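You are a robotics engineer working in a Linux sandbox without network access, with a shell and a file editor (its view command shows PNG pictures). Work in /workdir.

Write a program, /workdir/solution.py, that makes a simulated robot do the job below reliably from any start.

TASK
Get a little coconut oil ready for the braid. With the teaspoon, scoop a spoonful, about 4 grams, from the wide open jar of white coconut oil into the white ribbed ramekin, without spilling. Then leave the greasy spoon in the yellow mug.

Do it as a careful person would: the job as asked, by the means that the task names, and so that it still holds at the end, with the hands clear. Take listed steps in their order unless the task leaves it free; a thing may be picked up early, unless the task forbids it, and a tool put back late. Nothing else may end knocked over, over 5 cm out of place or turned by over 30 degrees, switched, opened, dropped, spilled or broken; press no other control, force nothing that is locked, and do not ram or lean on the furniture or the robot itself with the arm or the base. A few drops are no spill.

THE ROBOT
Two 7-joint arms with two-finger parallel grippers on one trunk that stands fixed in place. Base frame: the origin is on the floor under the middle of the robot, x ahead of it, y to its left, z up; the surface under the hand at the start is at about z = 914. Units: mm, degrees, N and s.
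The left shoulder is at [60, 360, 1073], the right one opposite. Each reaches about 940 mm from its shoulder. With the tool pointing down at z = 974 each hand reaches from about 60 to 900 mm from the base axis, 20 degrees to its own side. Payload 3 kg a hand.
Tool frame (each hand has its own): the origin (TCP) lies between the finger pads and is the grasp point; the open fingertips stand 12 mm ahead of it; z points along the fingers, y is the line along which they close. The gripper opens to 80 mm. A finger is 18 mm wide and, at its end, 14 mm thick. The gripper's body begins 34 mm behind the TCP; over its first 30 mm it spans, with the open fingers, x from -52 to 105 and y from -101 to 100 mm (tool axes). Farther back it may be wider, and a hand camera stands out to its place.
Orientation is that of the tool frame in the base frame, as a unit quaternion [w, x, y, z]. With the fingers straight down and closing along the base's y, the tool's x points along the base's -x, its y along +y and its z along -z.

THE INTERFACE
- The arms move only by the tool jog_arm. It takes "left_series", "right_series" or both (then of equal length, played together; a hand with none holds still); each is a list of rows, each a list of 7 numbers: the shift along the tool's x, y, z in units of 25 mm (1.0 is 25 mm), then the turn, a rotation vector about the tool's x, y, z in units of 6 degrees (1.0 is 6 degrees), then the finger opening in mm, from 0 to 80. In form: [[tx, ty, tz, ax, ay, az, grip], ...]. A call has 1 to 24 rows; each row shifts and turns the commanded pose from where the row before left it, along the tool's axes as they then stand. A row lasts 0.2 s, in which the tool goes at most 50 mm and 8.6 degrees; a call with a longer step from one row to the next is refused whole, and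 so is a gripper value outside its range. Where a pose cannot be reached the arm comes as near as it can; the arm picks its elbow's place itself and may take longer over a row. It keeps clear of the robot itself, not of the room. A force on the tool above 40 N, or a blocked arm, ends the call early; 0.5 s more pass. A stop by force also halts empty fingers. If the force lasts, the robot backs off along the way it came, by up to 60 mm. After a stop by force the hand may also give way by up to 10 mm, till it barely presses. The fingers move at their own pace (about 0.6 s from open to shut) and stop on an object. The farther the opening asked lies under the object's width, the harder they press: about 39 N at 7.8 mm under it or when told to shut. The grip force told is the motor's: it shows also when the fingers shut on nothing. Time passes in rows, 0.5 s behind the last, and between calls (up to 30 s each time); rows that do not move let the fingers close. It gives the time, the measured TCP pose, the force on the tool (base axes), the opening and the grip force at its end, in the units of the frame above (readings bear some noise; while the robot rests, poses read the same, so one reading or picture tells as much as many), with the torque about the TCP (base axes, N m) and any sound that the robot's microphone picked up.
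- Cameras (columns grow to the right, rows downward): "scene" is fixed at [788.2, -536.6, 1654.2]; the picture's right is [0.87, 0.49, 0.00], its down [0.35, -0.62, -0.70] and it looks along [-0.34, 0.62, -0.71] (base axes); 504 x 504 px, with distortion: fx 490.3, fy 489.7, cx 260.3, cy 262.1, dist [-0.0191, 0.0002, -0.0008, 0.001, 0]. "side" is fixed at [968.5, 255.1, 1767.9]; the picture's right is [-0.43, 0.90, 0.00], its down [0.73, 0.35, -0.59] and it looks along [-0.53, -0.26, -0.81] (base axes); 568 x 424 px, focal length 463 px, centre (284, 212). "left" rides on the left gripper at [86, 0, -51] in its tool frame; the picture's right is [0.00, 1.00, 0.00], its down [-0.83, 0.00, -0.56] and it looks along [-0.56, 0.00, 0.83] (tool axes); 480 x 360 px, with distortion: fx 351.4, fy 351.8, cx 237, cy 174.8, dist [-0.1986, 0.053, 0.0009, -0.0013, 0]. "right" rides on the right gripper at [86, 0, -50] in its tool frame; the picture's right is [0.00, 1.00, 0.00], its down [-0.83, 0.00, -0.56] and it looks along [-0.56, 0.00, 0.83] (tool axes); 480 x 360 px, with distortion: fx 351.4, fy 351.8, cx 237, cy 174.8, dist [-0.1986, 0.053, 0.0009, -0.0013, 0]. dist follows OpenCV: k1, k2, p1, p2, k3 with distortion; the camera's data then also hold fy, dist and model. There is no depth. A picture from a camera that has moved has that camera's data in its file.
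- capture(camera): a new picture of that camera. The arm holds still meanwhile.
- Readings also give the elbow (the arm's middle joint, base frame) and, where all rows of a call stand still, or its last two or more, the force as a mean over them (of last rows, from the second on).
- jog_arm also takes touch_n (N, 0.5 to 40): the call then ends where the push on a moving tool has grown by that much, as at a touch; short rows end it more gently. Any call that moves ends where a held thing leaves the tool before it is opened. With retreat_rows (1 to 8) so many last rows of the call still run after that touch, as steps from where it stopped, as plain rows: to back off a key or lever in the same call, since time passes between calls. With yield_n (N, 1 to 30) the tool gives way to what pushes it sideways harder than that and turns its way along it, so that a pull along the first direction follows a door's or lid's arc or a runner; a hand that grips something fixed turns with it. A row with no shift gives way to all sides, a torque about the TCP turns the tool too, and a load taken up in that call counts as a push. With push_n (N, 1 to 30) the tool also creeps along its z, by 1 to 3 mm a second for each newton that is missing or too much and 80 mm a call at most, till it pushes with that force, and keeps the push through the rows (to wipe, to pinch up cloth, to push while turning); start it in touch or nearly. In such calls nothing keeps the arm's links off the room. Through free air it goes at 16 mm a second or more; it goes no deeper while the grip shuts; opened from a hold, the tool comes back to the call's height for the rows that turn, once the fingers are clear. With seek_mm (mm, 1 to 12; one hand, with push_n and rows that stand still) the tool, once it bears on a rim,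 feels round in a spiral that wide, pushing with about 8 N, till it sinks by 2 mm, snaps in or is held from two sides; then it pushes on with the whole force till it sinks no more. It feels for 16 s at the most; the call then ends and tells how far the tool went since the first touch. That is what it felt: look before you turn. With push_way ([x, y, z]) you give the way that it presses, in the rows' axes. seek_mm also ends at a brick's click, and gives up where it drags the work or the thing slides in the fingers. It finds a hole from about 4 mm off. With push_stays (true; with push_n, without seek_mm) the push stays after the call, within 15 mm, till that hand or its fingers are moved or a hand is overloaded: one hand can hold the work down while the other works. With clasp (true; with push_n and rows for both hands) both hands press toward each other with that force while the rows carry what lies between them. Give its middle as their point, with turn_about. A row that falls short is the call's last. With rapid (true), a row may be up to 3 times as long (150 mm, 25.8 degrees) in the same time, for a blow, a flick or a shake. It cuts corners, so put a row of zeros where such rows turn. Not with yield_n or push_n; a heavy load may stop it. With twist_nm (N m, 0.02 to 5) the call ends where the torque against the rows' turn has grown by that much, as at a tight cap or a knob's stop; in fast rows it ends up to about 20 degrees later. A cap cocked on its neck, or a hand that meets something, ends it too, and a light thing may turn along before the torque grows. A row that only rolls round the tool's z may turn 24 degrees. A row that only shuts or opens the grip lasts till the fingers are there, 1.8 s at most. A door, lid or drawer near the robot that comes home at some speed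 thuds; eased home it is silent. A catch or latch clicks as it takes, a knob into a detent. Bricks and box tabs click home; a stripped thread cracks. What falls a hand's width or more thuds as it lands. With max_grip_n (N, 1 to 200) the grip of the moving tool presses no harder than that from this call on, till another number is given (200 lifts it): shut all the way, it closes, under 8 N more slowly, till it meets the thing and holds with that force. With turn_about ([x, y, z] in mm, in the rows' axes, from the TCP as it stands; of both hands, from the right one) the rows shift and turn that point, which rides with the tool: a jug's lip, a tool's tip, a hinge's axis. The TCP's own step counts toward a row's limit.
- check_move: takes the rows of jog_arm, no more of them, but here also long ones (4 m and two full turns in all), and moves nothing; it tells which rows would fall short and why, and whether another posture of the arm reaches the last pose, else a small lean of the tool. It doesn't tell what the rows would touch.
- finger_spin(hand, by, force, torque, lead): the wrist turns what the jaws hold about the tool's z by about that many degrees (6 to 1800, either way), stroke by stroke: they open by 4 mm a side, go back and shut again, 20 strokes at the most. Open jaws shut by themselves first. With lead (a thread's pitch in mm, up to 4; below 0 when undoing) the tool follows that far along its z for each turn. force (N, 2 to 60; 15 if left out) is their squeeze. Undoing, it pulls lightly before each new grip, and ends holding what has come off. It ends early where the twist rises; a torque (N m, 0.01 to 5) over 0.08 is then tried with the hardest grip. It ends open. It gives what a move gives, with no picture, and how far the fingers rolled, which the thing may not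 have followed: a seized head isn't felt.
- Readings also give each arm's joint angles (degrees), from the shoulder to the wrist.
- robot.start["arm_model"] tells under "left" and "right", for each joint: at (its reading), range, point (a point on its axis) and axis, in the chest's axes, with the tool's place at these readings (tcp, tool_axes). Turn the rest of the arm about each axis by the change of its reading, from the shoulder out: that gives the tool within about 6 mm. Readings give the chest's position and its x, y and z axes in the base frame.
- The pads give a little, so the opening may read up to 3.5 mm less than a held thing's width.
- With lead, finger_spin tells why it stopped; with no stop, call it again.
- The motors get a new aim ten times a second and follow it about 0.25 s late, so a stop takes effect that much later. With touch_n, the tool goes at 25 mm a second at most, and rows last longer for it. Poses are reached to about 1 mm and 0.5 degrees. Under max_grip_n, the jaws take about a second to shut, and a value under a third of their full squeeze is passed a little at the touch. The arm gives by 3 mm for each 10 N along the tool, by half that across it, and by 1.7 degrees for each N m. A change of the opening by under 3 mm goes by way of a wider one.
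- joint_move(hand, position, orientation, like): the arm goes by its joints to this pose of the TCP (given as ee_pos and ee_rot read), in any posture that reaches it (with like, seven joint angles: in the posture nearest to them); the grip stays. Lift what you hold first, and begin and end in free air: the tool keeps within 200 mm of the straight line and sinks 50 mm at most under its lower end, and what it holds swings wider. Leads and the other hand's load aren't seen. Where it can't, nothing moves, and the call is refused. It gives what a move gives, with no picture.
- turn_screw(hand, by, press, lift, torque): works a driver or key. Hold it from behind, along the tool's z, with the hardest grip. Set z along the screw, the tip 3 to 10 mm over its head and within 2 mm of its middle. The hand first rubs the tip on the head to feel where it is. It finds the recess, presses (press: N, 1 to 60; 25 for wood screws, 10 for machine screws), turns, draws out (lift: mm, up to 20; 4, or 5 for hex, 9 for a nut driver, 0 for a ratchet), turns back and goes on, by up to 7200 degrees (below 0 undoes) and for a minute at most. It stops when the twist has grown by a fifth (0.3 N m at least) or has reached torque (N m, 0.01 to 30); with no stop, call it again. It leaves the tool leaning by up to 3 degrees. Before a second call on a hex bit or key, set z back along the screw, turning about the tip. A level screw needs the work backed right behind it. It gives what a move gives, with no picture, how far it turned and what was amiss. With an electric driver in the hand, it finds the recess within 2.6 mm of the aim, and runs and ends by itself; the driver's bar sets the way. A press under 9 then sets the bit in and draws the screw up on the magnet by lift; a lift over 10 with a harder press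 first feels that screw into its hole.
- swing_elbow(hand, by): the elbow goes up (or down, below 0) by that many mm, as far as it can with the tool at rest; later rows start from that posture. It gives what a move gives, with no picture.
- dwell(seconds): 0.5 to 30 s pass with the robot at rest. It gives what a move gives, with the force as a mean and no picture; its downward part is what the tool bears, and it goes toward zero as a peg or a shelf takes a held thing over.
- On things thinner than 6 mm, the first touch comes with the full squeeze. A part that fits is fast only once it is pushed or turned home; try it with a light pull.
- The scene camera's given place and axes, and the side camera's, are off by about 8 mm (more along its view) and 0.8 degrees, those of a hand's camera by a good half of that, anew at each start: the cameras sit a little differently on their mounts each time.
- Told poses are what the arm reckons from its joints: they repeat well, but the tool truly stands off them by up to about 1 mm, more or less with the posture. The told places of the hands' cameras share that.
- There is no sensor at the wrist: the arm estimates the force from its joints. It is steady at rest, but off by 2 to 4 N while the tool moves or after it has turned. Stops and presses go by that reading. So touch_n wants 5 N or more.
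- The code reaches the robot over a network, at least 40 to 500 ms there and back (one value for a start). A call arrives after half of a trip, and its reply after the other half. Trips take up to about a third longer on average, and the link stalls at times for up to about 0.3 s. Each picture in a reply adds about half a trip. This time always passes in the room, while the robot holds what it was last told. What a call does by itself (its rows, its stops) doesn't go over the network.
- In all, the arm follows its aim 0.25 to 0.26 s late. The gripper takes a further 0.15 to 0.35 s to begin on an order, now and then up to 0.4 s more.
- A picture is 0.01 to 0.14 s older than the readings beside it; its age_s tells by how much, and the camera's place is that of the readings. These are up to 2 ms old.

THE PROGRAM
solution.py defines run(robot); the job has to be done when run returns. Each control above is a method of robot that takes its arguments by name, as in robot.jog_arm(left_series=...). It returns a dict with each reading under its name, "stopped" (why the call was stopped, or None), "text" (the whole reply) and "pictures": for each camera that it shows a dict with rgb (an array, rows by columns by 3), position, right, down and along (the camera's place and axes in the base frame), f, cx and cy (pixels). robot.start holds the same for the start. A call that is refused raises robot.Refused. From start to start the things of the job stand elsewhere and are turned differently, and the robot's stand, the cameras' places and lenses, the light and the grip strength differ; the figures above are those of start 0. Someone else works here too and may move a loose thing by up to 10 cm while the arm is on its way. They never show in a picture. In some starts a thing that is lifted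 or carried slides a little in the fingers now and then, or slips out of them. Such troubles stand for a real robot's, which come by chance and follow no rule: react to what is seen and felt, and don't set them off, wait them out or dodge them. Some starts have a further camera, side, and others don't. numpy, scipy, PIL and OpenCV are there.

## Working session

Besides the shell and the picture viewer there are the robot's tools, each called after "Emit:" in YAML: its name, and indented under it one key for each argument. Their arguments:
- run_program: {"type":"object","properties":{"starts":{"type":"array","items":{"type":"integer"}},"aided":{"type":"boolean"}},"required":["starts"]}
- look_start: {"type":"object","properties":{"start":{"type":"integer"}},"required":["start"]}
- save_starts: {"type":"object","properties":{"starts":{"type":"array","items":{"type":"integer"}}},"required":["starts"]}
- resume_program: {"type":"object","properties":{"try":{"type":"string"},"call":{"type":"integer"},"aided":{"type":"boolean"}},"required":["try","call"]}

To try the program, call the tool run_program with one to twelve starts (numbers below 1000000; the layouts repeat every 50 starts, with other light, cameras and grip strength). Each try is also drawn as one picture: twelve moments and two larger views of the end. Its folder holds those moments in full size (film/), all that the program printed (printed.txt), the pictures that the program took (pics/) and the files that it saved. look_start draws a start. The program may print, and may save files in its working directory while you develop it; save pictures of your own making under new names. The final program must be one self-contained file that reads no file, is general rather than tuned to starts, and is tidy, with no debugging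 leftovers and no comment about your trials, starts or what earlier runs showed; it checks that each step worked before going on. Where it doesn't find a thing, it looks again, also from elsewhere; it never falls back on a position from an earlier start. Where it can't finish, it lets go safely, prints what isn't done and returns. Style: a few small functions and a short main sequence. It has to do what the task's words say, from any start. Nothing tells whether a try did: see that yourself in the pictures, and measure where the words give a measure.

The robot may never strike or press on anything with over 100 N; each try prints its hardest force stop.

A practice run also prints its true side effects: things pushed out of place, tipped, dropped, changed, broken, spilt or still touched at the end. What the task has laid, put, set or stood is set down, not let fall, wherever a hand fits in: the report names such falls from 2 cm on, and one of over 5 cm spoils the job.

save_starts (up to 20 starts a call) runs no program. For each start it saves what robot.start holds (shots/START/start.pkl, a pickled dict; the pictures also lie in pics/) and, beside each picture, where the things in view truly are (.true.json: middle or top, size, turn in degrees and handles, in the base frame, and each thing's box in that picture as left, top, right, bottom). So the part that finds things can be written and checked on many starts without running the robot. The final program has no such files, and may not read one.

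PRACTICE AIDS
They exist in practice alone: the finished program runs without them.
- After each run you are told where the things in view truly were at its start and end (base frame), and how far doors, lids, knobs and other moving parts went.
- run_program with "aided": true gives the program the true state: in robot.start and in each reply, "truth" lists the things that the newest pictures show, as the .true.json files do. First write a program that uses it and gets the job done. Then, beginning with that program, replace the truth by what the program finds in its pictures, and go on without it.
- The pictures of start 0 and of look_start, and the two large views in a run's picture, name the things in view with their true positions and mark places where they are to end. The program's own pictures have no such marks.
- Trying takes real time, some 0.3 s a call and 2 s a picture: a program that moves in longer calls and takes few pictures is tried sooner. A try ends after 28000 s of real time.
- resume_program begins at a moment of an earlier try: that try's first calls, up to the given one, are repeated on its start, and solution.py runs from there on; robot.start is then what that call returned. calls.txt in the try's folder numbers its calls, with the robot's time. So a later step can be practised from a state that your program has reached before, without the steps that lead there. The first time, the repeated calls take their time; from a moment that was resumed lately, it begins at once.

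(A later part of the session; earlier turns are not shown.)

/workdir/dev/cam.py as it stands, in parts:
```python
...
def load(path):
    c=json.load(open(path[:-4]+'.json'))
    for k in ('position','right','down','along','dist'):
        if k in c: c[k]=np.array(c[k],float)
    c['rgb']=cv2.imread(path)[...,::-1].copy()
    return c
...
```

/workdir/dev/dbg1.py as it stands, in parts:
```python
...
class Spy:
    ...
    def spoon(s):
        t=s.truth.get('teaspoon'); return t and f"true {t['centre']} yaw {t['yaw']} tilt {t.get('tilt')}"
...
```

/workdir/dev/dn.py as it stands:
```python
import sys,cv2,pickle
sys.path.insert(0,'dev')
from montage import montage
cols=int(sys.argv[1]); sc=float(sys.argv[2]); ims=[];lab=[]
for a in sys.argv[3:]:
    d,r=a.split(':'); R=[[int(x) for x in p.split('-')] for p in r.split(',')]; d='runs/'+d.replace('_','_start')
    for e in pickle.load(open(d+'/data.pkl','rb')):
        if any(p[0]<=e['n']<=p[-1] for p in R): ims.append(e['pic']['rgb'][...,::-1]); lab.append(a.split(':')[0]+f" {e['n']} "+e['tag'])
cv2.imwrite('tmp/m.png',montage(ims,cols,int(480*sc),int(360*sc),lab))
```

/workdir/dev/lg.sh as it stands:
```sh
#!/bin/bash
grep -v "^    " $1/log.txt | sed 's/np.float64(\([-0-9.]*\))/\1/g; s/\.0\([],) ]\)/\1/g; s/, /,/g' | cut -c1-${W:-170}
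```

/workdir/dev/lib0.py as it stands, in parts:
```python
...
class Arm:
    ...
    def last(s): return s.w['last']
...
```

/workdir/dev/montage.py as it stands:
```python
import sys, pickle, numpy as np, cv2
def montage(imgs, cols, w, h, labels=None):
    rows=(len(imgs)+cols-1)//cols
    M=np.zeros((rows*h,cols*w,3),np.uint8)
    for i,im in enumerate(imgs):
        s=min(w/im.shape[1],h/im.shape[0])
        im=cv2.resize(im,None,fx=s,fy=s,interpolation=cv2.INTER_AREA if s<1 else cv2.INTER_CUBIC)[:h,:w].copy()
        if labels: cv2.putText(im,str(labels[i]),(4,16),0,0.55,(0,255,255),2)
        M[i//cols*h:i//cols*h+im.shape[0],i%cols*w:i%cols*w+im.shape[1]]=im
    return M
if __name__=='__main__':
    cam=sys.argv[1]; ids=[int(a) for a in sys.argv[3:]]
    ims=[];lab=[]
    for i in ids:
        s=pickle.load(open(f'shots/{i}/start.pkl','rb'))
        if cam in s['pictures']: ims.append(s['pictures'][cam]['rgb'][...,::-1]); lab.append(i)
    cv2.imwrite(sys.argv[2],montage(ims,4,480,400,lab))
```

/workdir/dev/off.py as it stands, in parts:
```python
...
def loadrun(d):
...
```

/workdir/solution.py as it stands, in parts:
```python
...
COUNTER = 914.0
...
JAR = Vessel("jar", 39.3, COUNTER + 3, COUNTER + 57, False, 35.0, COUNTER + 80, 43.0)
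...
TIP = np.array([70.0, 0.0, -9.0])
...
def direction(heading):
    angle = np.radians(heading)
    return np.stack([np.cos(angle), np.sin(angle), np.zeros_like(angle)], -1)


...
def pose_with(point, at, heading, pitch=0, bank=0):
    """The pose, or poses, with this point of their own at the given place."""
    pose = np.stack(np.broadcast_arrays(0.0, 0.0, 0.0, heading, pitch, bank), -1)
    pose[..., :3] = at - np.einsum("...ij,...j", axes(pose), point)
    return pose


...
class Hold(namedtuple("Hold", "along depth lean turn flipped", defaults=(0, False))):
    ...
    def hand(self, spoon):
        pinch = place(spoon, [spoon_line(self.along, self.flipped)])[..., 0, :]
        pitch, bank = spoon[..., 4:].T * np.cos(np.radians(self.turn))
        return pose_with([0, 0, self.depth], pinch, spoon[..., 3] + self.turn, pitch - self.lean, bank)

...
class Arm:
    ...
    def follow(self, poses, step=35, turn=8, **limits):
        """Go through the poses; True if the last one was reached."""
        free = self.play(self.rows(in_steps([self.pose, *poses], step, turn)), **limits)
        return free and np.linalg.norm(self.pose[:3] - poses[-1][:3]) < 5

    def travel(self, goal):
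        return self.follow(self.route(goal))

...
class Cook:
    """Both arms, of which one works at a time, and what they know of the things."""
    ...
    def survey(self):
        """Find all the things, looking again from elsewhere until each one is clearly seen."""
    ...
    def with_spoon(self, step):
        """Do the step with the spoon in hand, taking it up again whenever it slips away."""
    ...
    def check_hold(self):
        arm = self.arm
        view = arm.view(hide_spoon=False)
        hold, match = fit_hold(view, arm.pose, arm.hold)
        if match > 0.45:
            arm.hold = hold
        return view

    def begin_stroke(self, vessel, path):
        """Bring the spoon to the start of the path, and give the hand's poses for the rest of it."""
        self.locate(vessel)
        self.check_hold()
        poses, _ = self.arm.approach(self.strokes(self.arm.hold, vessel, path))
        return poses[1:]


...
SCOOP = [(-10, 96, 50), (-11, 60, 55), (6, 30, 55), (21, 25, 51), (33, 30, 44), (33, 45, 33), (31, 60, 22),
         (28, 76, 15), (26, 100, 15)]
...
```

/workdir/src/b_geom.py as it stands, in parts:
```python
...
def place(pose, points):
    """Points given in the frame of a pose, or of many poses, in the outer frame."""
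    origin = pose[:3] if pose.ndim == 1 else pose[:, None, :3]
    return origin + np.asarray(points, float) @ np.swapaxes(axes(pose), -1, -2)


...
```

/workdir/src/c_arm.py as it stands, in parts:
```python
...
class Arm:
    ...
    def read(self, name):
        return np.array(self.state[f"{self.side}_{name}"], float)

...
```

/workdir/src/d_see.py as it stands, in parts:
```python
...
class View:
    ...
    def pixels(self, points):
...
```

Emit:
run_program:
  starts: [2,4,9]
  aided: true

```text
start 2: the program ran to its end; ended at 119 s after 85 calls; force stops 0; side effects: spilled 4 ml or g; spoon is still touched; something was spilt; picture: runs/023_start2/film.png
truly, at the start (base frame, mm): teaspoon middle [467.0, 276.0, 921.0], turned 51.0 degrees; coconut oil jar middle [645.0, 59.0, 954.0], turned 109.0 degrees; oil dish middle [628.0, -73.0, 937.0], turned 137.0 degrees; mug middle [654.0, -219.0, 961.0], turned -63.0 degrees; pizza key middle [503.0, -348.0, 1092.0], slid to -0.0 (shut 0.0, open 2.0); potato key middle [524.0, -348.0, 1092.0], slid to -0.0 (shut 0.0, open 2.0); popcorn key middle [545.0, -348.0, 1092.0], slid to -0.0 (shut 0.0, open 2.0); veg key middle [503.0, -348.0, 1078.0], slid to -0.0 (shut 0.0, open 2.0); plate key middle [524.0, -348.0, 1078.0], slid to -0.0 (shut 0.0, open 2.0); drink key middle [545.0, -348.0, 1078.0], slid to -0.0 (shut 0.0, open 2.0); melt key middle [503.0, -348.0, 1064.0], slid to -0.0 (shut 0.0, open 2.0); soften key middle [524.0, -348.0, 1064.0], slid to -0.0 (shut 0.0, open 2.0); reheat key middle [545.0, -348.0, 1064.0], slid to -0.0 (shut 0.0, open 2.0); one minute key middle [503.0, -348.0, 1050.0], slid to -0.0 (shut 0.0, open 2.0); thirty second key middle [524.0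, -348.0, 1050.0], slid to -0.0 (shut 0.0, open 2.0); ten second key middle [545.0, -348.0, 1050.0], slid to -0.0 (shut 0.0, open 2.0)
truly, at the end (base frame, mm): teaspoon middle [614.0, 63.0, 1081.0], turned -10.0 degrees; coconut oil jar middle [645.0, 59.0, 954.0], turned 109.0 degrees; oil dish middle [628.0, -73.0, 937.0], turned 137.0 degrees; mug middle [654.0, -219.0, 961.0], turned -63.0 degrees; oil brush middle [920.0, 215.0, 918.0], turned -177.0 degrees; popcorn key middle [545.0, -348.0, 1092.0], slid to -0.0 (shut 0.0, open 2.0); drink key middle [545.0, -348.0, 1078.0], slid to -0.0 (shut 0.0, open 2.0); reheat key middle [545.0, -348.0, 1064.0], slid to -0.0 (shut 0.0, open 2.0); ten second key middle [545.0, -348.0, 1050.0], slid to -0.0 (shut 0.0, open 2.0); potato key middle [524.0, -348.0, 1092.0], slid to -0.0 (shut 0.0, open 2.0); plate key middle [524.0, -348.0, 1078.0], slid to -0.0 (shut 0.0, open 2.0); soften key middle [524.0, -348.0, 1064.0], slid to -0.0 (shut 0.0, open 2.0); one key middle [545.0, -348.0, 1030.0], slid to -0.0 (shut 0.0, open 2.0); thirty second key middle [524.0, -348.0, 1050.0], slid to -0.0 (shut 0.0, open 2.0); four key middle [545.0, -348.0, 1016.0], slid to -0.0 (shut 0.0, open 2.0); pizza key middle [503.0, -348.0, 1092.0], slid to -0.0 (shut 0.0, open 2.0)
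truly, parts that move: pizza key slides from 0 (shut) to 2 (open) mm: -0 at the start, -0 to -0 on the way, -0 at the end; potato key slides from 0 (shut) to 2 (open) mm: -0 at the start, -0 to -0 on the way, -0 at the end; popcorn key slides from 0 (shut) to 2 (open) mm: -0 at the start, -0 to -0 on the way, -0 at the end; veg key slides from 0 (shut) to 2 (open) mm: -0 at the start, -0 to -0 on the way, -0 at the end; plate key slides from 0 (shut) to 2 (open) mm: -0 at the start, -0 to -0 on the way, -0 at the end; drink key slides from 0 (shut) to 2 (open) mm: -0 at the start, -0 to -0 on the way, -0 at the end; melt key slides from 0 (shut) to 2 (open) mm: -0 at the start, -0 to -0 on the way, -0 at the end; soften key slides from 0 (shut) to 2 (open) mm: -0 at the start, -0 to -0 on the way, -0 at the end

start 4: the program ran to its end; ended at 171 s after 101 calls; force stops 0; side effects: spilled 4 ml or g; spoon is still touched; something was spilt; picture: runs/023_start4/film.png
truly, at the start (base frame, mm): teaspoon middle [552.0, 371.0, 921.0], turned -35.0 degrees; coconut oil jar middle [387.0, 11.0, 954.0], turned 87.0 degrees; oil dish middle [565.0, -63.0, 937.0], turned -73.0 degrees; mug middle [680.0, 60.0, 961.0], turned -170.0 degrees; popcorn key middle [495.0, -348.0, 1092.0], slid to -0.0 (shut 0.0, open 2.0); potato key middle [474.0, -348.0, 1092.0], slid to -0.0 (shut 0.0, open 2.0); pizza key middle [453.0, -348.0, 1092.0], slid to -0.0 (shut 0.0, open 2.0); drink key middle [495.0, -348.0, 1078.0], slid to -0.0 (shut 0.0, open 2.0); plate key middle [474.0, -348.0, 1078.0], slid to -0.0 (shut 0.0, open 2.0); veg key middle [453.0, -348.0, 1078.0], slid to -0.0 (shut 0.0, open 2.0); reheat key middle [495.0, -348.0, 1064.0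], slid to -0.0 (shut 0.0, open 2.0); soften key middle [474.0, -348.0, 1064.0], slid to -0.0 (shut 0.0, open 2.0); melt key middle [452.0, -348.0, 1064.0], slid to -0.0 (shut 0.0, open 2.0); ten second key middle [495.0, -348.0, 1050.0], slid to -0.0 (shut 0.0, open 2.0); thirty second key middle [474.0, -348.0, 1050.0], slid to -0.0 (shut 0.0, open 2.0); one minute key middle [452.0, -348.0, 1050.0], slid to -0.0 (shut 0.0, open 2.0)
truly, at the end (base frame, mm): teaspoon middle [362.0, 11.0, 1085.0], turned -9.0 degrees; coconut oil jar middle [387.0, 11.0, 954.0], turned 87.0 degrees; oil dish middle [565.0, -63.0, 937.0], turned -73.0 degrees; mug middle [680.0, 60.0, 961.0], turned -170.0 degrees; pizza key middle [453.0, -348.0, 1092.0], slid to -0.0 (shut 0.0, open 2.0); veg key middle [453.0, -348.0, 1078.0], slid to -0.0 (shut 0.0, open 2.0); melt key middle [452.0, -348.0, 1064.0], slid to -0.0 (shut 0.0, open 2.0); one minute key middle [452.0, -348.0, 1050.0], slid to -0.0 (shut 0.0, open 2.0); potato key middle [474.0, -348.0, 1092.0], slid to -0.0 (shut 0.0, open 2.0); plate key middle [474.0, -348.0, 1078.0], slid to -0.0 (shut 0.0, open 2.0); three key middle [452.0, -348.0, 1030.0], slid to -0.0 (shut 0.0, open 2.0); soften key middle [474.0, -348.0, 1064.0], slid to -0.0 (shut 0.0, open 2.0); thirty second key middle [474.0, -348.0, 1050.0], slid to -0.0 (shut 0.0, open 2.0); six key middle [452.0, -348.0, 1016.0], slid to -0.0 (shut 0.0, open 2.0); popcorn key middle [495.0, -348.0, 1092.0], slid to -0.0 (shut 0.0, open 2.0); two key middle [473.0, -348.0, 1030.0], slid to -0.0 (shut 0.0, open 2.0)
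truly, parts that move: popcorn key slides from 0 (shut) to 2 (open) mm: -0 at the start, -0 to -0 on the way, -0 at the end; potato key slides from 0 (shut) to 2 (open) mm: -0 at the start, -0 to -0 on the way, -0 at the end; pizza key slides from 0 (shut) to 2 (open) mm: -0 at the start, -0 to -0 on the way, -0 at the end; drink key slides from 0 (shut) to 2 (open) mm: -0 at the start, -0 to -0 on the way, -0 at the end; plate key slides from 0 (shut) to 2 (open) mm: -0 at the start, -0 to -0 on the way, -0 at the end; veg key slides from 0 (shut) to 2 (open) mm: -0 at the start, -0 to -0 on the way, -0 at the end; reheat key slides from 0 (shut) to 2 (open) mm: -0 at the start, -0 to -0 on the way, -0 at the end; soften key slides from 0 (shut) to 2 (open) mm: -0 at the start, -0 to -0 on the way, -0 at the end

start 9: the program ran to its end; ended at 75 s after 49 calls; force stops 0; side effects: spilled 4 ml or g; spoon is still touched; something was spilt; picture: runs/023_start9/film.png
truly, at the start (base frame, mm): teaspoon middle [581.0, 320.0, 921.0], turned 25.0 degrees; coconut oil jar middle [443.0, -182.0, 954.0], turned -37.0 degrees; oil dish middle [539.0, -17.0, 937.0], turned 68.0 degrees; mug middle [772.0, -142.0, 961.0], turned -95.0 degrees; pizza key middle [503.0, -398.0, 1092.0], slid to -0.0 (shut 0.0, open 2.0); potato key middle [524.0, -398.0, 1092.0], slid to -0.0 (shut 0.0, open 2.0); popcorn key middle [545.0, -398.0, 1092.0], slid to -0.0 (shut 0.0, open 2.0); veg key middle [503.0, -398.0, 1078.0], slid to -0.0 (shut 0.0, open 2.0); plate key middle [524.0, -398.0, 1078.0], slid to -0.0 (shut 0.0, open 2.0); drink key middle [545.0, -398.0, 1078.0], slid to -0.0 (shut 0.0, open 2.0); melt key middle [502.0, -398.0, 1064.0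], slid to -0.0 (shut 0.0, open 2.0); soften key middle [524.0, -398.0, 1064.0], slid to -0.0 (shut 0.0, open 2.0); reheat key middle [545.0, -398.0, 1064.0], slid to -0.0 (shut 0.0, open 2.0); one minute key middle [502.0, -398.0, 1050.0], slid to -0.0 (shut 0.0, open 2.0); thirty second key middle [524.0, -398.0, 1050.0], slid to -0.0 (shut 0.0, open 2.0); ten second key middle [545.0, -398.0, 1050.0], slid to -0.0 (shut 0.0, open 2.0)
truly, at the end (base frame, mm): teaspoon middle [423.0, -171.0, 1085.0], turned -29.0 degrees; coconut oil jar middle [443.0, -182.0, 954.0], turned -37.0 degrees; oil dish middle [539.0, -17.0, 937.0], turned 68.0 degrees; mug middle [772.0, -142.0, 961.0], turned -95.0 degrees; pizza key middle [503.0, -398.0, 1092.0], slid to -0.0 (shut 0.0, open 2.0); veg key middle [503.0, -398.0, 1078.0], slid to -0.0 (shut 0.0, open 2.0); melt key middle [502.0, -398.0, 1064.0], slid to -0.0 (shut 0.0, open 2.0); one minute key middle [502.0, -398.0, 1050.0], slid to -0.0 (shut 0.0, open 2.0); potato key middle [524.0, -398.0, 1092.0], slid to -0.0 (shut 0.0, open 2.0); plate key middle [524.0, -398.0, 1078.0], slid to -0.0 (shut 0.0, open 2.0); three key middle [502.0, -398.0, 1030.0], slid to -0.0 (shut 0.0, open 2.0); soften key middle [524.0, -398.0, 1064.0], slid to -0.0 (shut 0.0, open 2.0); thirty second key middle [524.0, -398.0, 1050.0], slid to -0.0 (shut 0.0, open 2.0); six key middle [502.0, -398.0, 1016.0], slid to -0.0 (shut 0.0, open 2.0); popcorn key middle [545.0, -398.0, 1092.0], slid to -0.0 (shut 0.0, open 2.0); two key middle [523.0, -398.0, 1030.0], slid to -0.0 (shut 0.0, open 2.0)
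truly, parts that move: pizza key slides from 0 (shut) to 2 (open) mm: -0 at the start, -0 to -0 on the way, -0 at the end; potato key slides from 0 (shut) to 2 (open) mm: -0 at the start, -0 to -0 on the way, -0 at the end; popcorn key slides from 0 (shut) to 2 (open) mm: -0 at the start, -0 to -0 on the way, -0 at the end; veg key slides from 0 (shut) to 2 (open) mm: -0 at the start, -0 to -0 on the way, -0 at the end; plate key slides from 0 (shut) to 2 (open) mm: -0 at the start, -0 to -0 on the way, -0 at the end; drink key slides from 0 (shut) to 2 (open) mm: -0 at the start, -0 to -0 on the way, -0 at the end; melt key slides from 0 (shut) to 2 (open) mm: -0 at the start, -0 to -0 on the way, -0 at the end; soften key slides from 0 (shut) to 2 (open) mm: -0 at the start, -0 to -0 on the way, -0 at the end
```

```bash
cd /workdir; for k in 2 4 9; do echo == $k; dev/lg.sh runs/023_start$k | tail -n +8; done; python dev/dn.py 6 0.6 023_2:70-99 023_4:86-120 023_9:34-60
```

```text
== 2
> grasp right [24] call 20
 chose right (-12,4,0,180,False) effort 8.76
 refit 0.95 [464.8,274.7,914,50.1,0,0] true [467,276,921] yaw 51 tilt 0
 refit 0.89 [466,276.3,914,49.9,0,0] true [467,276,921] yaw 51 tilt 0
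> lay_down right call 28
 chose right [540,200,914,0,0,0] effort 0.0
> grasp right [24] call 33
 chose right (-12,7.86,35,0,False) effort 19.5
 refit 0.77 [542,199.4,914,359,0,0] true [541,200,921] yaw 0 tilt 0
 refit 0.95 [541.6,199.2,914,359.1,0,0] true [541,200,921] yaw 0 tilt 0
> serve_oil call 41
> locate jar call 41
STOP 43 stopped in row 7 (right hand): the held thing left the tool; the commanded pose is now the measured one
> find_spoon call 45
 spoon (0.83,[527.1,203.1,914,356.8,0,0],False,True) mid [527.1,203.1,921] true [531,204,921] yaw -3 tilt 13
 spoon (0.69,[528,202.4,914,357.5,0,0],False,np.True_) mid [528,202.4,921] true [531,204,921] yaw -3 tilt 13
> grasp right [48] call 51
 chose right (-12,7.86,35,0,False) effort 14.61
 refit 0.78 [531.4,203.8,914,357,0,0] true [531,204,921] yaw -3 tilt 13
 refit 0.91 [530.5,204.2,914,356.5,0,0] true [531,204,921] yaw -3 tilt 13
> press_level (-12,7.86,35,0,False) call 56
STOP 59 stopped in row 3 (right hand): the force on the tool changed by as much as was asked; the commanded pose now l
 refit 0.97 [530.4,202.1,914,356.2,0,0] true [530,202,921] yaw -3 tilt 0
> serve_oil call 64
> locate jar call 64
 vessel jar [646.3,58] match 0.66 err [1.3,-1]
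> check_hold call 67
 hold (-13.16,7.86,38.37) match 0.69 mid [623.3,65,1057.4] [345,9.1,-0] true [622,65,1057] yaw -15 tilt 10
 chose right (350,0) effort 0.0
> check_hold call 70
 hold (-12.53,7.86,39.12) match 0.68 mid [589.4,68.3,1062.5] [349.9,50.8,0.2] true [588,68,1063] yaw -10 tilt 51
> check_hold call 74
 hold (-13.24,7.86,39.93) match 0.61 mid [605.4,65.5,1029.3] [350,16.5,-0] true [604,65,1030] yaw -10 tilt 15
  check 76 left hand would fall short: row 5,6,7,8 (row 5: the arm would meet the other arm; short by 21 mm and 2 degrees; no clear posture reaches the last pose fr
  check 77 left hand would fall short: row 5,6,7,8 (row 5: the arm would meet the other arm; short by 23 mm and 1 degrees; no clear posture reaches the last pose fr
> check_hold call 81
 hold (-13.31,7.86,38.43) match 0.66 mid [596.2,67,1067.8] [350,43.5,-0.1] true [595,67,1069] yaw -10 tilt 43
> check_hold call 83
 hold (-12.63,7.86,36.86) match 0.72 mid [614.9,63.2,1080.3] [350,62.6,-0.2] true [614,63,1081] yaw -10 tilt 64
END 118.8 true [614,63,1081] yaw -10 tilt 64
== 4
 align [-0.1,-0.22,0.18] [87,0.3,-53]
 align [-0.05,-0.08,-0.35] [87,-1.7,-47.3]
 vessel jar [387.5,13] match 0.78 err [0.5,2]
 vessel ramekin [563.2,-62.2] match 0.97 err [-1.8,0.8]
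 vessel mug [695,63.8] match 0.87 err [-3.2,0.5]
 spoon (0.83,[552.2,369.2,914,326,0,0],False,True) mid [552.2,369.2,921] true [552,371,921] yaw -35 tilt 0
> grasp left [24] call 41
 chose left (-12,7.86,35,180,False) effort 0.0
 refit 0.89 [550.3,371,914,-34.9,0,0] true [552,371,921] yaw -35 tilt 0
 refit -0.35 [559.2,383.9,914,-43.2,0,0] true [585,447,921] yaw -12 tilt 4
> find_spoon call 48
 spoon (0.86,[584.9,445.7,914,347.5,0,0],False,True) mid [584.9,445.7,921] true [585,447,921] yaw -12 tilt 5
 spoon (0.85,[585.2,446.6,914,347,0,0],False,np.True_) mid [585.2,446.6,921] true [585,447,921] yaw -12 tilt 5
> grasp left [48] call 54
 chose left (-12,7.86,35,180,False) effort 0.0
 refit 0.91 [584,446.2,914,-13.1,0,0] true [585,447,921] yaw -12 tilt 5
 refit 0.78 [583.3,446.6,914,-13.1,0,0] true [585,447,921] yaw -12 tilt 5
> press_level (-12,7.86,35,180,False) call 59
 refit 0.78 [583.3,446.8,914,-12.6,0,0] true [585,447,921] yaw -12 tilt 5
> lay_down right call 67
 chose left [540,280,914,0,0,0] effort 0.0
> grasp right [24] call 73
 chose right (-12,7.86,35,0,False) effort 1.51
 refit 0.84 [542.1,279.4,914,359.7,0,0] true [542,280,921] yaw 1 tilt 5
 refit 0.93 [542.7,279.7,914,360,0,0] true [542,280,921] yaw 1 tilt 5
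> serve_oil call 81
> locate jar call 81
 vessel jar [387.7,7] match 0.43 err [0.7,-4]
> check_hold call 84
 hold (-13.39,7.86,34.94) match 0.74 mid [369.8,11.6,1057.1] [360.6,5.7,0.4] true [367,12,1057] yaw 1 tilt 8
 chose right (350,0) effort 0.0
> check_hold call 87
 hold (-12.64,7.86,35.69) match 0.7 mid [331.1,17.9,1062.9] [349.8,51,-0.2] true [330,18,1064] yaw -10 tilt 51
> check_hold call 91
 hold (-13.01,7.86,36.44) match 0.72 mid [345.9,14.7,1029.4] [349.9,16.8,0.1] true [344,15,1030] yaw -10 tilt 15
  check 93 left hand would fall short: row 5,6,7 (row 5: the arm would meet the other arm; short by 13 mm and 1 degrees; no clear posture reaches the last pose from 
> check_hold call 97
 hold (-12.71,7.86,34.69) match 0.74 mid [336.9,16.4,1067.4] [349.9,43.3,0.2] true [335,17,1068] yaw -10 tilt 43
> check_hold call 99
 hold (-12.6,7.86,34.62) match 0.79 mid [362.2,11.2,1084.6] [350.1,70.1,0.2] true [362,11,1085] yaw -8 tilt 70
END 170.2 true [362,11,1085] yaw -9 tilt 70
== 9
> grasp right [24] call 20
 chose right (-12,7.86,35,0,False) effort 28.21
 refit 0.93 [582.7,319.6,914,384.3,0,0] true [581,320,921] yaw 25 tilt 0
 refit 0.96 [581.9,319.8,914,384.6,0,0] true [581,320,921] yaw 25 tilt 0
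> serve_oil call 28
> locate jar call 28
 vessel jar [445,-183.3] match 0.53 err [2,-1.3]
> check_hold call 31
 hold (-12.68,7.86,33.19) match 0.69 mid [417.1,-174.3,1056.4] [344.9,3.9,0.4] true [415,-173,1057] yaw -15 tilt 6
 chose right (330,0) effort 0.0
> check_hold call 34
 hold (-12.08,7.86,34.88) match 0.69 mid [396.2,-154.1,1063.8] [330.2,51.6,-0.3] true [396,-154,1065] yaw -30 tilt 51
> check_hold call 38
 hold (-12.05,7.86,34.7) match 0.65 mid [408.2,-161.5,1030.1] [330.5,16.6,0.3] true [407,-161,1031] yaw -30 tilt 16
  check 40 left hand would fall short: row 8,9,10 (row 8: the arm would meet the other arm; short by 57 mm and 5 degrees; no clear posture reaches the last pose from
  check 41 left hand would fall short: row 8,9,10 (row 8: the arm would meet the other arm; short by 48 mm and 3 degrees; no clear posture reaches the last pose from
> check_hold call 45
 hold (-12.05,7.86,33.63) match 0.7 mid [399.9,-157.8,1067.6] [330.3,43.7,0.1] true [399,-157,1069] yaw -30 tilt 44
> check_hold call 47
 hold (-12.16,7.86,33.26) match 0.74 mid [423.2,-171.1,1083.7] [330.4,69.9,0.5] true [423,-171,1085] yaw -29 tilt 71
END 74.4 true [423,-171,1085] yaw -29 tilt 71
```

View /workdir/tmp/m.png

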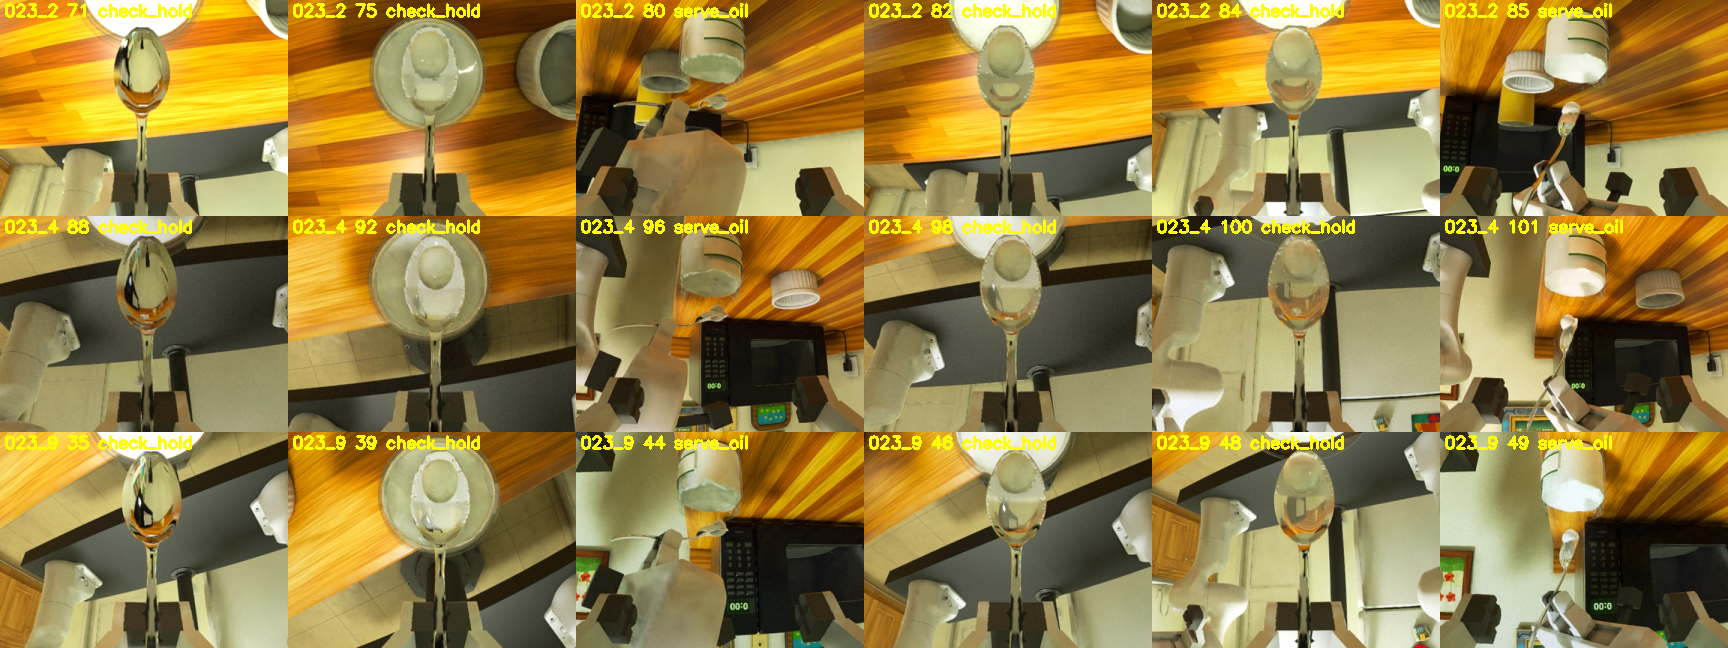

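```bash
cd /workdir && cat > dev/dz.py <<'E'
import sys,cv2,pickle
sys.path.insert(0,'dev')
from montage import montage
cols=int(sys.argv[1]); sc=float(sys.argv[2]); ims=[];lab=[]
for a in sys.argv[3:]:
    d,r=a.split(':'); R=[[int(x) for x in p.split('-')] for p in r.split(',')]; d='runs/'+d.replace('_','_start')
    for e in pickle.load(open(d+'/data.pkl','rb')):
        if any(p[0]<=e['n']<=p[-1] for p in R) and e['hold']: ims.append(e['pic']['rgb'][10:210,160:320,::-1]); lab.append(a.split(':')[0]+f" {e['n']}")
cv2.imwrite('tmp/m.png',montage(ims,cols,int(160*sc),int(200*sc),lab))
E
python dev/dz.py 5 2 023_2:72-99 023_4:89-120 023_9:36-60
```

```text
(no output)
```

View /workdir/tmp/m.png

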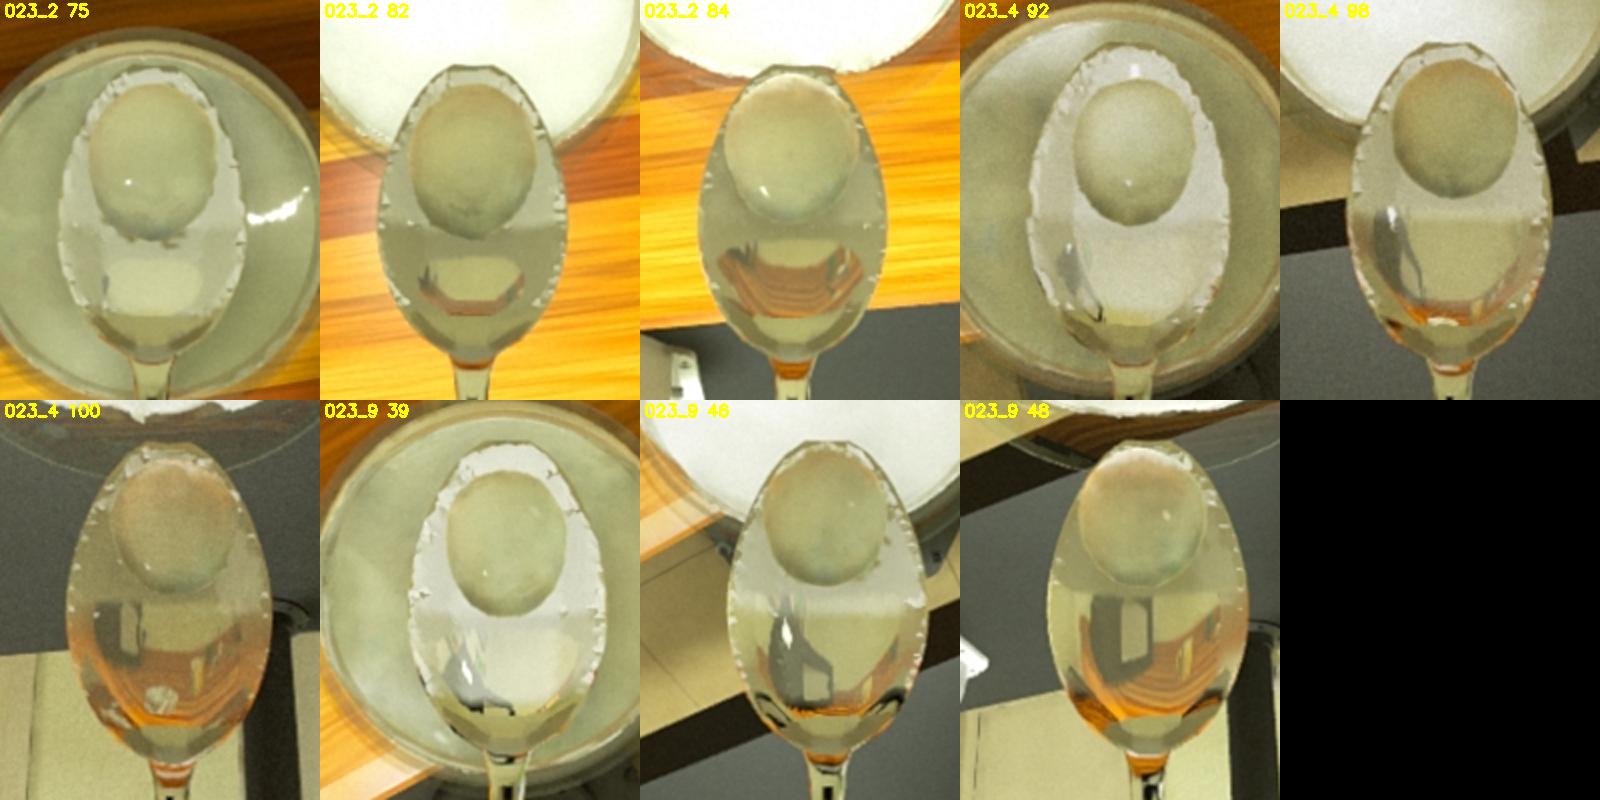

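```bash
cd /workdir && cat > dev/x2.py <<'E'
def serve_oil(cook):
    arm=cook.arm
    for k in range(3):
        poses = cook.begin_stroke(JAR, SCOOP)
        arm.follow(poses[:1], step=12)
        arm.follow(poses[1:], step=4.5, turn=3.5)
        cook.check_hold()
        sp=arm.hold.spoon(arm.pose); at=np.array([560,150+50*k])
        P=[arm.hold.hand(pose_with(TIP,np.r_[at,COUNTER+z]+r*direction(sp[3]),sp[3],p)) for r,z,p in [(20,75,50),(20,17,70),(20,0,70),(-15,0,70),(-15,31,70),(0,60,15)]]
        arm.travel(P[0]); arm.follow(P[1:2],step=12); arm.follow(P[2:4],step=4); arm.follow(P[4:5],step=12); cook.check_hold(); arm.follow(P[5:]); cook.check_hold()
    poses = cook.begin_stroke(JAR, [(0,100,60),(0,45,80)])
    arm.follow(poses,step=12)
def run(robot):
    cook = Cook(robot)
    cook.survey()
    cook.with_spoon(serve_oil)
E
cat src/*.py dev/x2.py dev/dbg1.py > solution.py
```

```text
(no output)
```

Emit:
run_program:
  starts: [59]
  aided: true

```text
start 59: the program ran to its end; ended at 161 s after 86 calls; force stops 0; side effects: spilled 8 ml or g; spoon is still touched; something was spilt; picture: runs/024_start59/film.png
truly, at the start (base frame, mm): teaspoon middle [581.0, 320.0, 921.0], turned 25.0 degrees; coconut oil jar middle [443.0, -182.0, 954.0], turned -37.0 degrees; oil dish middle [539.0, -17.0, 937.0], turned 68.0 degrees; mug middle [772.0, -142.0, 961.0], turned -95.0 degrees; potato key middle [524.0, -398.0, 1092.0], slid to -0.0 (shut 0.0, open 2.0); popcorn key middle [545.0, -398.0, 1092.0], slid to -0.0 (shut 0.0, open 2.0); pizza key middle [503.0, -398.0, 1092.0], slid to -0.0 (shut 0.0, open 2.0); plate key middle [524.0, -398.0, 1078.0], slid to -0.0 (shut 0.0, open 2.0); drink key middle [545.0, -398.0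, 1078.0], slid to -0.0 (shut 0.0, open 2.0); veg key middle [503.0, -398.0, 1078.0], slid to -0.0 (shut 0.0, open 2.0); soften key middle [524.0, -398.0, 1064.0], slid to -0.0 (shut 0.0, open 2.0); reheat key middle [545.0, -398.0, 1064.0], slid to -0.0 (shut 0.0, open 2.0); melt key middle [502.0, -398.0, 1064.0], slid to -0.0 (shut 0.0, open 2.0); thirty second key middle [524.0, -398.0, 1050.0], slid to -0.0 (shut 0.0, open 2.0); ten second key middle [545.0, -398.0, 1050.0], slid to -0.0 (shut 0.0, open 2.0); one minute key middle [502.0, -398.0, 1050.0], slid to -0.0 (shut 0.0, open 2.0)
truly, at the end (base frame, mm): teaspoon middle [434.0, -174.0, 1030.0], turned -41.0 degrees; coconut oil jar middle [442.0, -181.0, 954.0], turned -37.0 degrees; oil dish middle [539.0, -17.0, 937.0], turned 68.0 degrees; mug middle [772.0, -142.0, 961.0], turned -95.0 degrees; one minute key middle [502.0, -398.0, 1050.0], slid to -0.0 (shut 0.0, open 2.0); melt key middle [502.0, -398.0, 1064.0], slid to -0.0 (shut 0.0, open 2.0); start key middle [502.0, -398.0, 985.0], slid to -0.0 (shut 0.0, open 2.0); veg key middle [503.0, -398.0, 1078.0], slid to -0.0 (shut 0.0, open 2.0); thirty second key middle [524.0, -398.0, 1050.0], slid to -0.0 (shut 0.0, open 2.0); pizza key middle [503.0, -398.0, 1092.0], slid to -0.0 (shut 0.0, open 2.0); plate key middle [524.0, -398.0, 1078.0], slid to -0.0 (shut 0.0, open 2.0); door release button middle [523.0, -396.0, 956.0], slid to -0.0 (shut 0.0, open 5.0); potato key middle [524.0, -398.0, 1092.0], slid to -0.0 (shut 0.0, open 2.0); ten second key middle [545.0, -398.0, 1050.0], slid to -0.0 (shut 0.0, open 2.0); reheat key middle [545.0, -398.0, 1064.0], slid to -0.0 (shut 0.0, open 2.0); stop key middle [544.0, -398.0, 985.0], slid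 to -0.0 (shut 0.0, open 2.0)
truly, parts that move: potato key slides from 0 (shut) to 2 (open) mm: -0 at the start, -0 to -0 on the way, -0 at the end; popcorn key slides from 0 (shut) to 2 (open) mm: -0 at the start, -0 to -0 on the way, -0 at the end; pizza key slides from 0 (shut) to 2 (open) mm: -0 at the start, -0 to -0 on the way, -0 at the end; plate key slides from 0 (shut) to 2 (open) mm: -0 at the start, -0 to -0 on the way, -0 at the end; drink key slides from 0 (shut) to 2 (open) mm: -0 at the start, -0 to -0 on the way, -0 at the end; veg key slides from 0 (shut) to 2 (open) mm: -0 at the start, -0 to -0 on the way, -0 at the end; soften key slides from 0 (shut) to 2 (open) mm: -0 at the start, -0 to -0 on the way, -0 at the end; reheat key slides from 0 (shut) to 2 (open) mm: -0 at the start, -0 to -0 on the way, -0 at the end
```

```bash
cd /workdir; dev/lg.sh runs/024_start59 | tail -n +8; python dev/dn.py 5 0.7 024_59:29-200
```

```text
> grasp right [24] call 20
 chose right (-12,7.86,35,0,False) effort 28.96
 refit 0.92 [581.7,318.6,914,386,0,0] true [581,320,921] yaw 25 tilt 0
 refit 0.94 [581.7,320,914,385.6,0,0] true [581,320,921] yaw 25 tilt 0
> serve_oil call 28
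> locate jar call 28
 vessel jar [445.2,-183.2] match 0.56 err [2.2,-1.2]
> check_hold call 31
 hold (-6.9,7.86,38.06) match 0.62 mid [421.9,-170,1055.7] [330.4,9,0] true [420,-169,1057] yaw -30 tilt 11
 chose right (330,0) effort 0.0
> check_hold call 37
 hold (-6.9,7.86,40.69) match 0.71 mid [408.1,-161.9,1028.6] [329.9,17.9,-0.3] true [407,-161,1030] yaw -30 tilt 17
> check_hold call 42
 hold (-6.86,7.86,38.06) match 0.75 mid [524.9,170.4,1009.6] [330,67.3,0.2] true [525,171,1012] yaw -30 tilt 69
> check_hold call 44
 hold (-6.19,7.86,36.25) match 0.81 mid [501,184.5,991] [329.5,11,-0.3] true [500,185,992] yaw -31 tilt 15
> locate jar call 45
 vessel jar [444,-183] match 0.55 err [1,-1]
> check_hold call 48
 hold (-6.9,7.86,38.12) match 0.69 mid [422.4,-170.1,1055.6] [330.2,8.8,0] true [421,-169,1057] yaw -30 tilt 10
 chose right (330,0) effort 0.0
> check_hold call 54
 hold (-7.28,7.86,41.06) match 0.73 mid [406.8,-162.4,1029.8] [330.1,18.3,-0.1] true [405,-162,1031] yaw -30 tilt 17
> check_hold call 59
 hold (-0.04,7.86,39.12) match 0.67 mid [520.5,221.7,1016.8] [330.1,68.4,-0] true [521,221,1019] yaw -30 tilt 72
> check_hold call 61
 hold (0.64,7.86,37.81) match 0.82 mid [494.7,237.9,991.2] [329.9,11.6,0.5] true [493,239,993] yaw -30 tilt 16
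> locate jar call 62
 vessel jar [445.2,-183.5] match 0.54 err [2.2,-1.5]
> check_hold call 65
 hold (0.15,7.86,42.31) match 0.69 mid [415.4,-165.7,1056.7] [330.1,13.4,-0.3] true [414,-165,1059] yaw -30 tilt 13
 chose right (320,0) effort 0.0
> check_hold call 71
 hold (-0.34,7.86,42.25) match 0.72 mid [413.1,-157,1029.4] [320.3,15.3,-0] true [412,-156,1032] yaw -40 tilt 16
> check_hold call 76
 hold (3.53,7.86,40.75) match 0.74 mid [527.2,277.5,1013.3] [320.5,68.5,0.1] true [528,277,1016] yaw -40 tilt 71
> check_hold call 78
 hold (7.01,7.86,39.38) match 0.78 mid [507.6,290.8,997] [320.3,28.1,0.3] true [507,292,1000] yaw -40 tilt 32
> locate jar call 79
 vessel jar [444,-182.2] match 0.55 err [2,-1.2]
> check_hold call 82
 hold (9.56,7.86,43.69) match 0.57 mid [415.8,-152.7,1059.2] [315.3,14.7,-0.1] true [415,-152,1061] yaw -45 tilt 14
 chose right (320,0) effort 0.0
END 160.4 true [434,-175,1030] yaw -41 tilt 80
```

View /workdir/tmp/m.png

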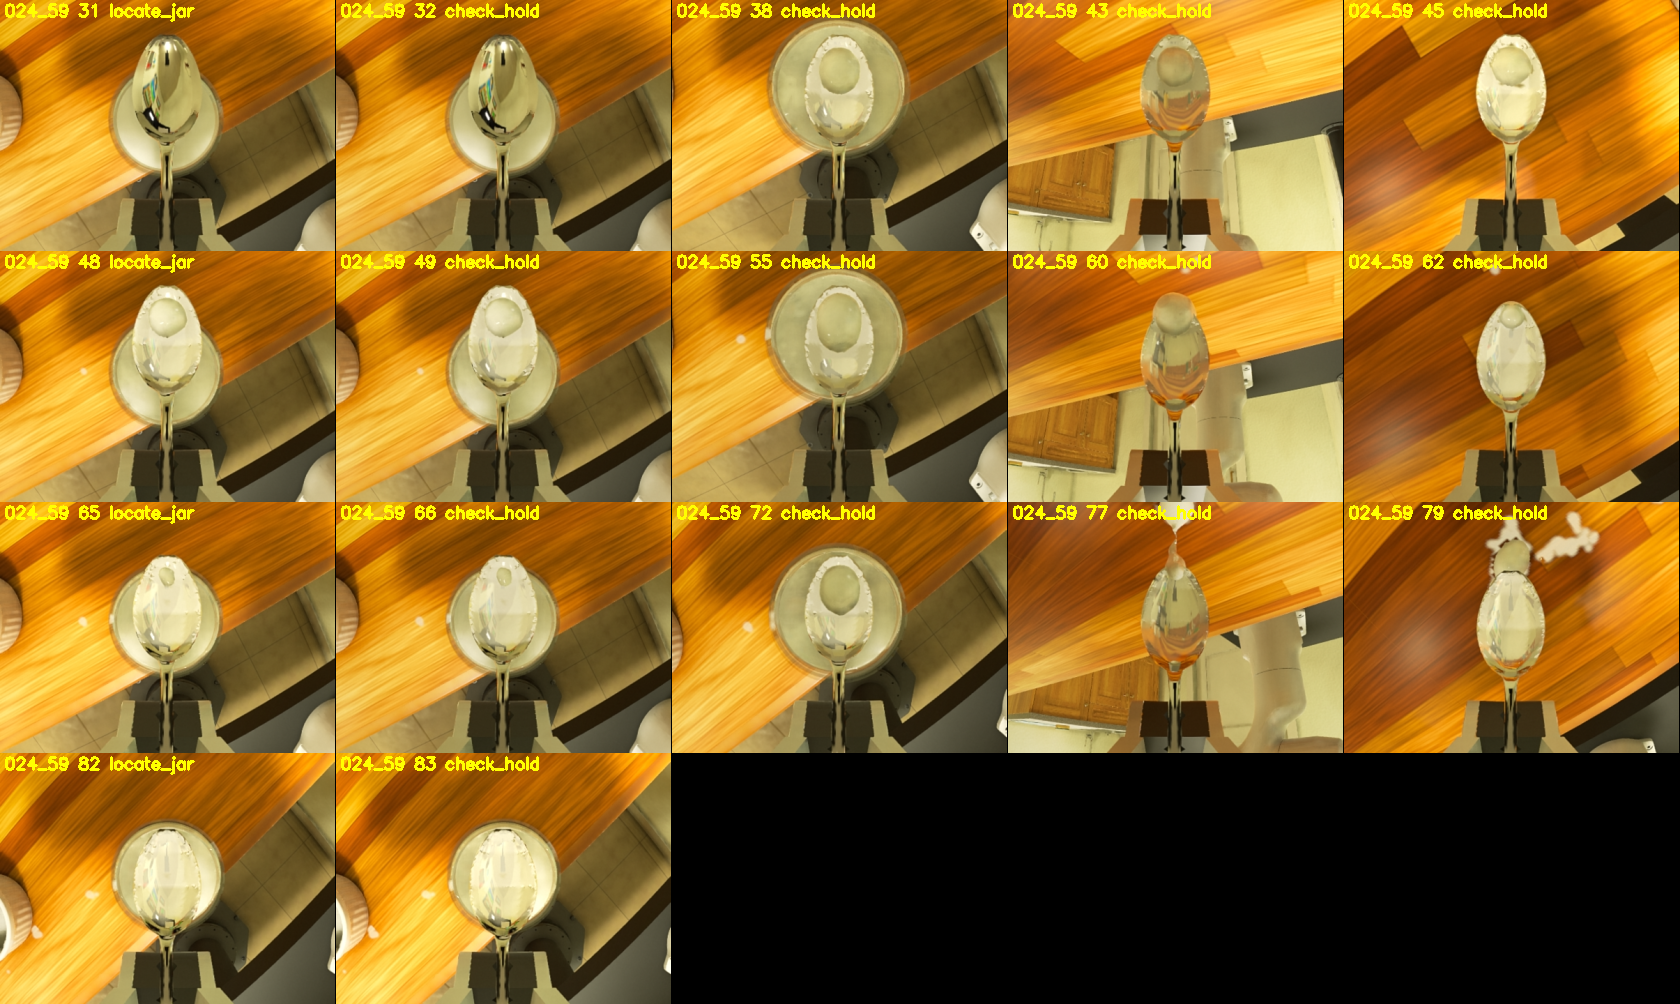

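```bash
cd /workdir && grep "^    " runs/024_start59/log.txt | sed -n '14,45p' | cut -c1-100; python - <<'E'
exec(open('dev/off.py').read())
ims=[];lab=[]
for k in (2,4,9):
    D=loadrun(f'runs/023_start{k}')
    for e in D:
        if e['hold']: last=e
        if e['tag']=='serve_oil':
            sp=last['hold'].spoon(last['hand']); c=e['view'].pixels(place(sp,[48,0,-9])).astype(int)
            ims.append(e['pic']['rgb'][c[1]-45:c[1]+45,c[0]-45:c[0]+45,::-1][::-1,::-1]); lab.append(f'{k} {e["n"]}')
cv2.imwrite('tmp/m.png',montage(ims,3,450,450,lab))
E
```

```text
    30 r 58.0 17 [413, -165, 1067] [-30, -29] w 5.6 F [0, 2, -2] q [12, -34, 25, 155, -18, 44, -105]
    34 r 61.9 6 [397, -155, 1079] [-30, 12] w 5.6 F [2, 2, -2] q [23, -24, 4, 141, 12, 70, -129]
    35 r 63.2 3 [400, -158, 1045] [-30, 17] w 5.6 F [2, 1, -1] q [23, -19, 2, 142, 16, 68, -133]
    36 r 68.8 24 [403, -158, 1018] [-30, -23] w 5.6 F [0, 1, -2] q [16, -28, 21, 157, -17, 41, -102]
    37 r 70.8 6 [401, -158, 1041] [-30, -23] w 5.6 F [0, 0, -1] q [17, -30, 20, 156, -15, 45, -104]
    39 r 75.2 13 [537, 164, 1057] [-30, 9] w 5.6 F [2, 2, -1] q [27, 34, 25, 75, -5, 75, -100]
    40 r 77.1 5 [559, 150, 1011] [-30, 29] w 5.6 F [3, 0, -1] q [19, 44, 30, 69, 8, 80, -109]
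    41 r 80.7 14 [528, 168, 994] [-30, 29] w 5.6 F [3, 1, 1] q [20, 42, 31, 75, 8, 75, -107]
    42 r 82.1 3 [529, 168, 1024] [-30, 29] w 5.6 F [2, 0, -1] q [20, 41, 31, 73, 9, 78, -106]
    44 r 85.3 7 [494, 189, 1003] [-30, -25] w 5.6 F [0, 0, 1] q [46, 31, 15, 87, -36, 67, -75]
    47 r 89.7 12 [414, -165, 1067] [-30, -29] w 5.6 F [0, 3, -1] q [32, -30, 5, 154, -33, 49, -93]
    51 r 93.5 6 [395, -154, 1079] [-30, 12] w 5.6 F [3, 1, -1] q [44, -25, -15, 141, 5, 68, -122]
    52 r 94.9 3 [400, -158, 1045] [-30, 16] w 5.6 F [3, 1, 0] q [44, -20, -18, 142, 8, 66, -126]
    53 r 100.5 24 [401, -159, 1018] [-30, -23] w 5.6 F [0, 1, -3] q [34, -26, 2, 157, -29, 44, -94]
    54 r 102.5 6 [399, -158, 1043] [-30, -23] w 5.6 F [0, 0, -1] q [35, -29, 2, 155, -27, 48, -96]
    56 r 107.2 15 [536, 214, 1056] [-30, 9] w 5.3 F [0, 1, 1] q [42, 42, 9, 59, 3, 81, -101]
    57 r 109.0 5 [558, 201, 1012] [-30, 29] w 5.3 F [2, 2, 0] q [33, 52, 16, 52, 15, 86, -108]
    58 r 112.5 14 [529, 218, 994] [-30, 29] w 5.3 F [2, 1, -1] q [36, 48, 14, 60, 18, 80, -108]
    59 r 113.9 3 [528, 218, 1026] [-30, 29] w 5.3 F [2, 1, -2] q [36, 47, 14, 58, 18, 84, -107]
    61 r 117.0 7 [493, 239, 1003] [-30, -26] w 5.3 F [-1, 1, 0] q [63, 39, -4, 74, -26, 69, -80]
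    64 r 121.7 14 [413, -164, 1068] [-30, -29] w 5.3 F [0, 0, 0] q [53, -31, -14, 152, -43, 56, -86]
    68 r 125.5 5 [405, -150, 1074] [-40, 8] w 5.3 F [0, -1, -2] q [63, -28, -32, 142, -8, 64, -102]
    69 r 126.9 3 [410, -154, 1040] [-41, 12] w 5.3 F [2, 1, 0] q [64, -24, -36, 144, -3, 61, -107]
    70 r 132.5 24 [412, -156, 1018] [-40, -27] w 5.3 F [0, 0, -1] q [53, -23, -14, 152, -42, 53, -74
    71 r 134.5 6 [411, -155, 1041] [-40, -27] w 5.3 F [0, -1, -1] q [54, -25, -14, 151, -40, 56, -76
    73 r 139.4 16 [540, 257, 1061] [-40, 7] w 5.0 F [1, 1, 0] q [51, 60, -4, 26, 11, 94, -90]
    74 r 141.4 6 [562, 248, 1006] [-39, 28] w 5.0 F [2, 2, -2] q [40, 60, 8, 37, 20, 86, -98]
    75 r 144.9 14 [535, 270, 987] [-40, 28] w 5.0 F [0, 0, -1] q [42, 58, 9, 45, 20, 80, -96]
    76 r 146.3 3 [535, 271, 1019] [-39, 28] w 5.0 F [1, 1, -1] q [43, 58, 9, 39, 20, 85, -95]
    78 r 149.3 7 [513, 286, 1006] [-40, -11] w 5.0 F [0, 0, 1] q [62, 61, -12, 34, -1, 87, -84]
    81 r 154.4 15 [421, -158, 1069] [-45, -29] w 4.6 F [0, 2, -1] q [63, -26, -21, 146, -43, 65, -71
    85 r 158.6 6 [424, -165, 1076] [-40, 16] w 4.6 F [0, 1, -1] q [74, -30, -47, 138, -6, 68, -105]
```

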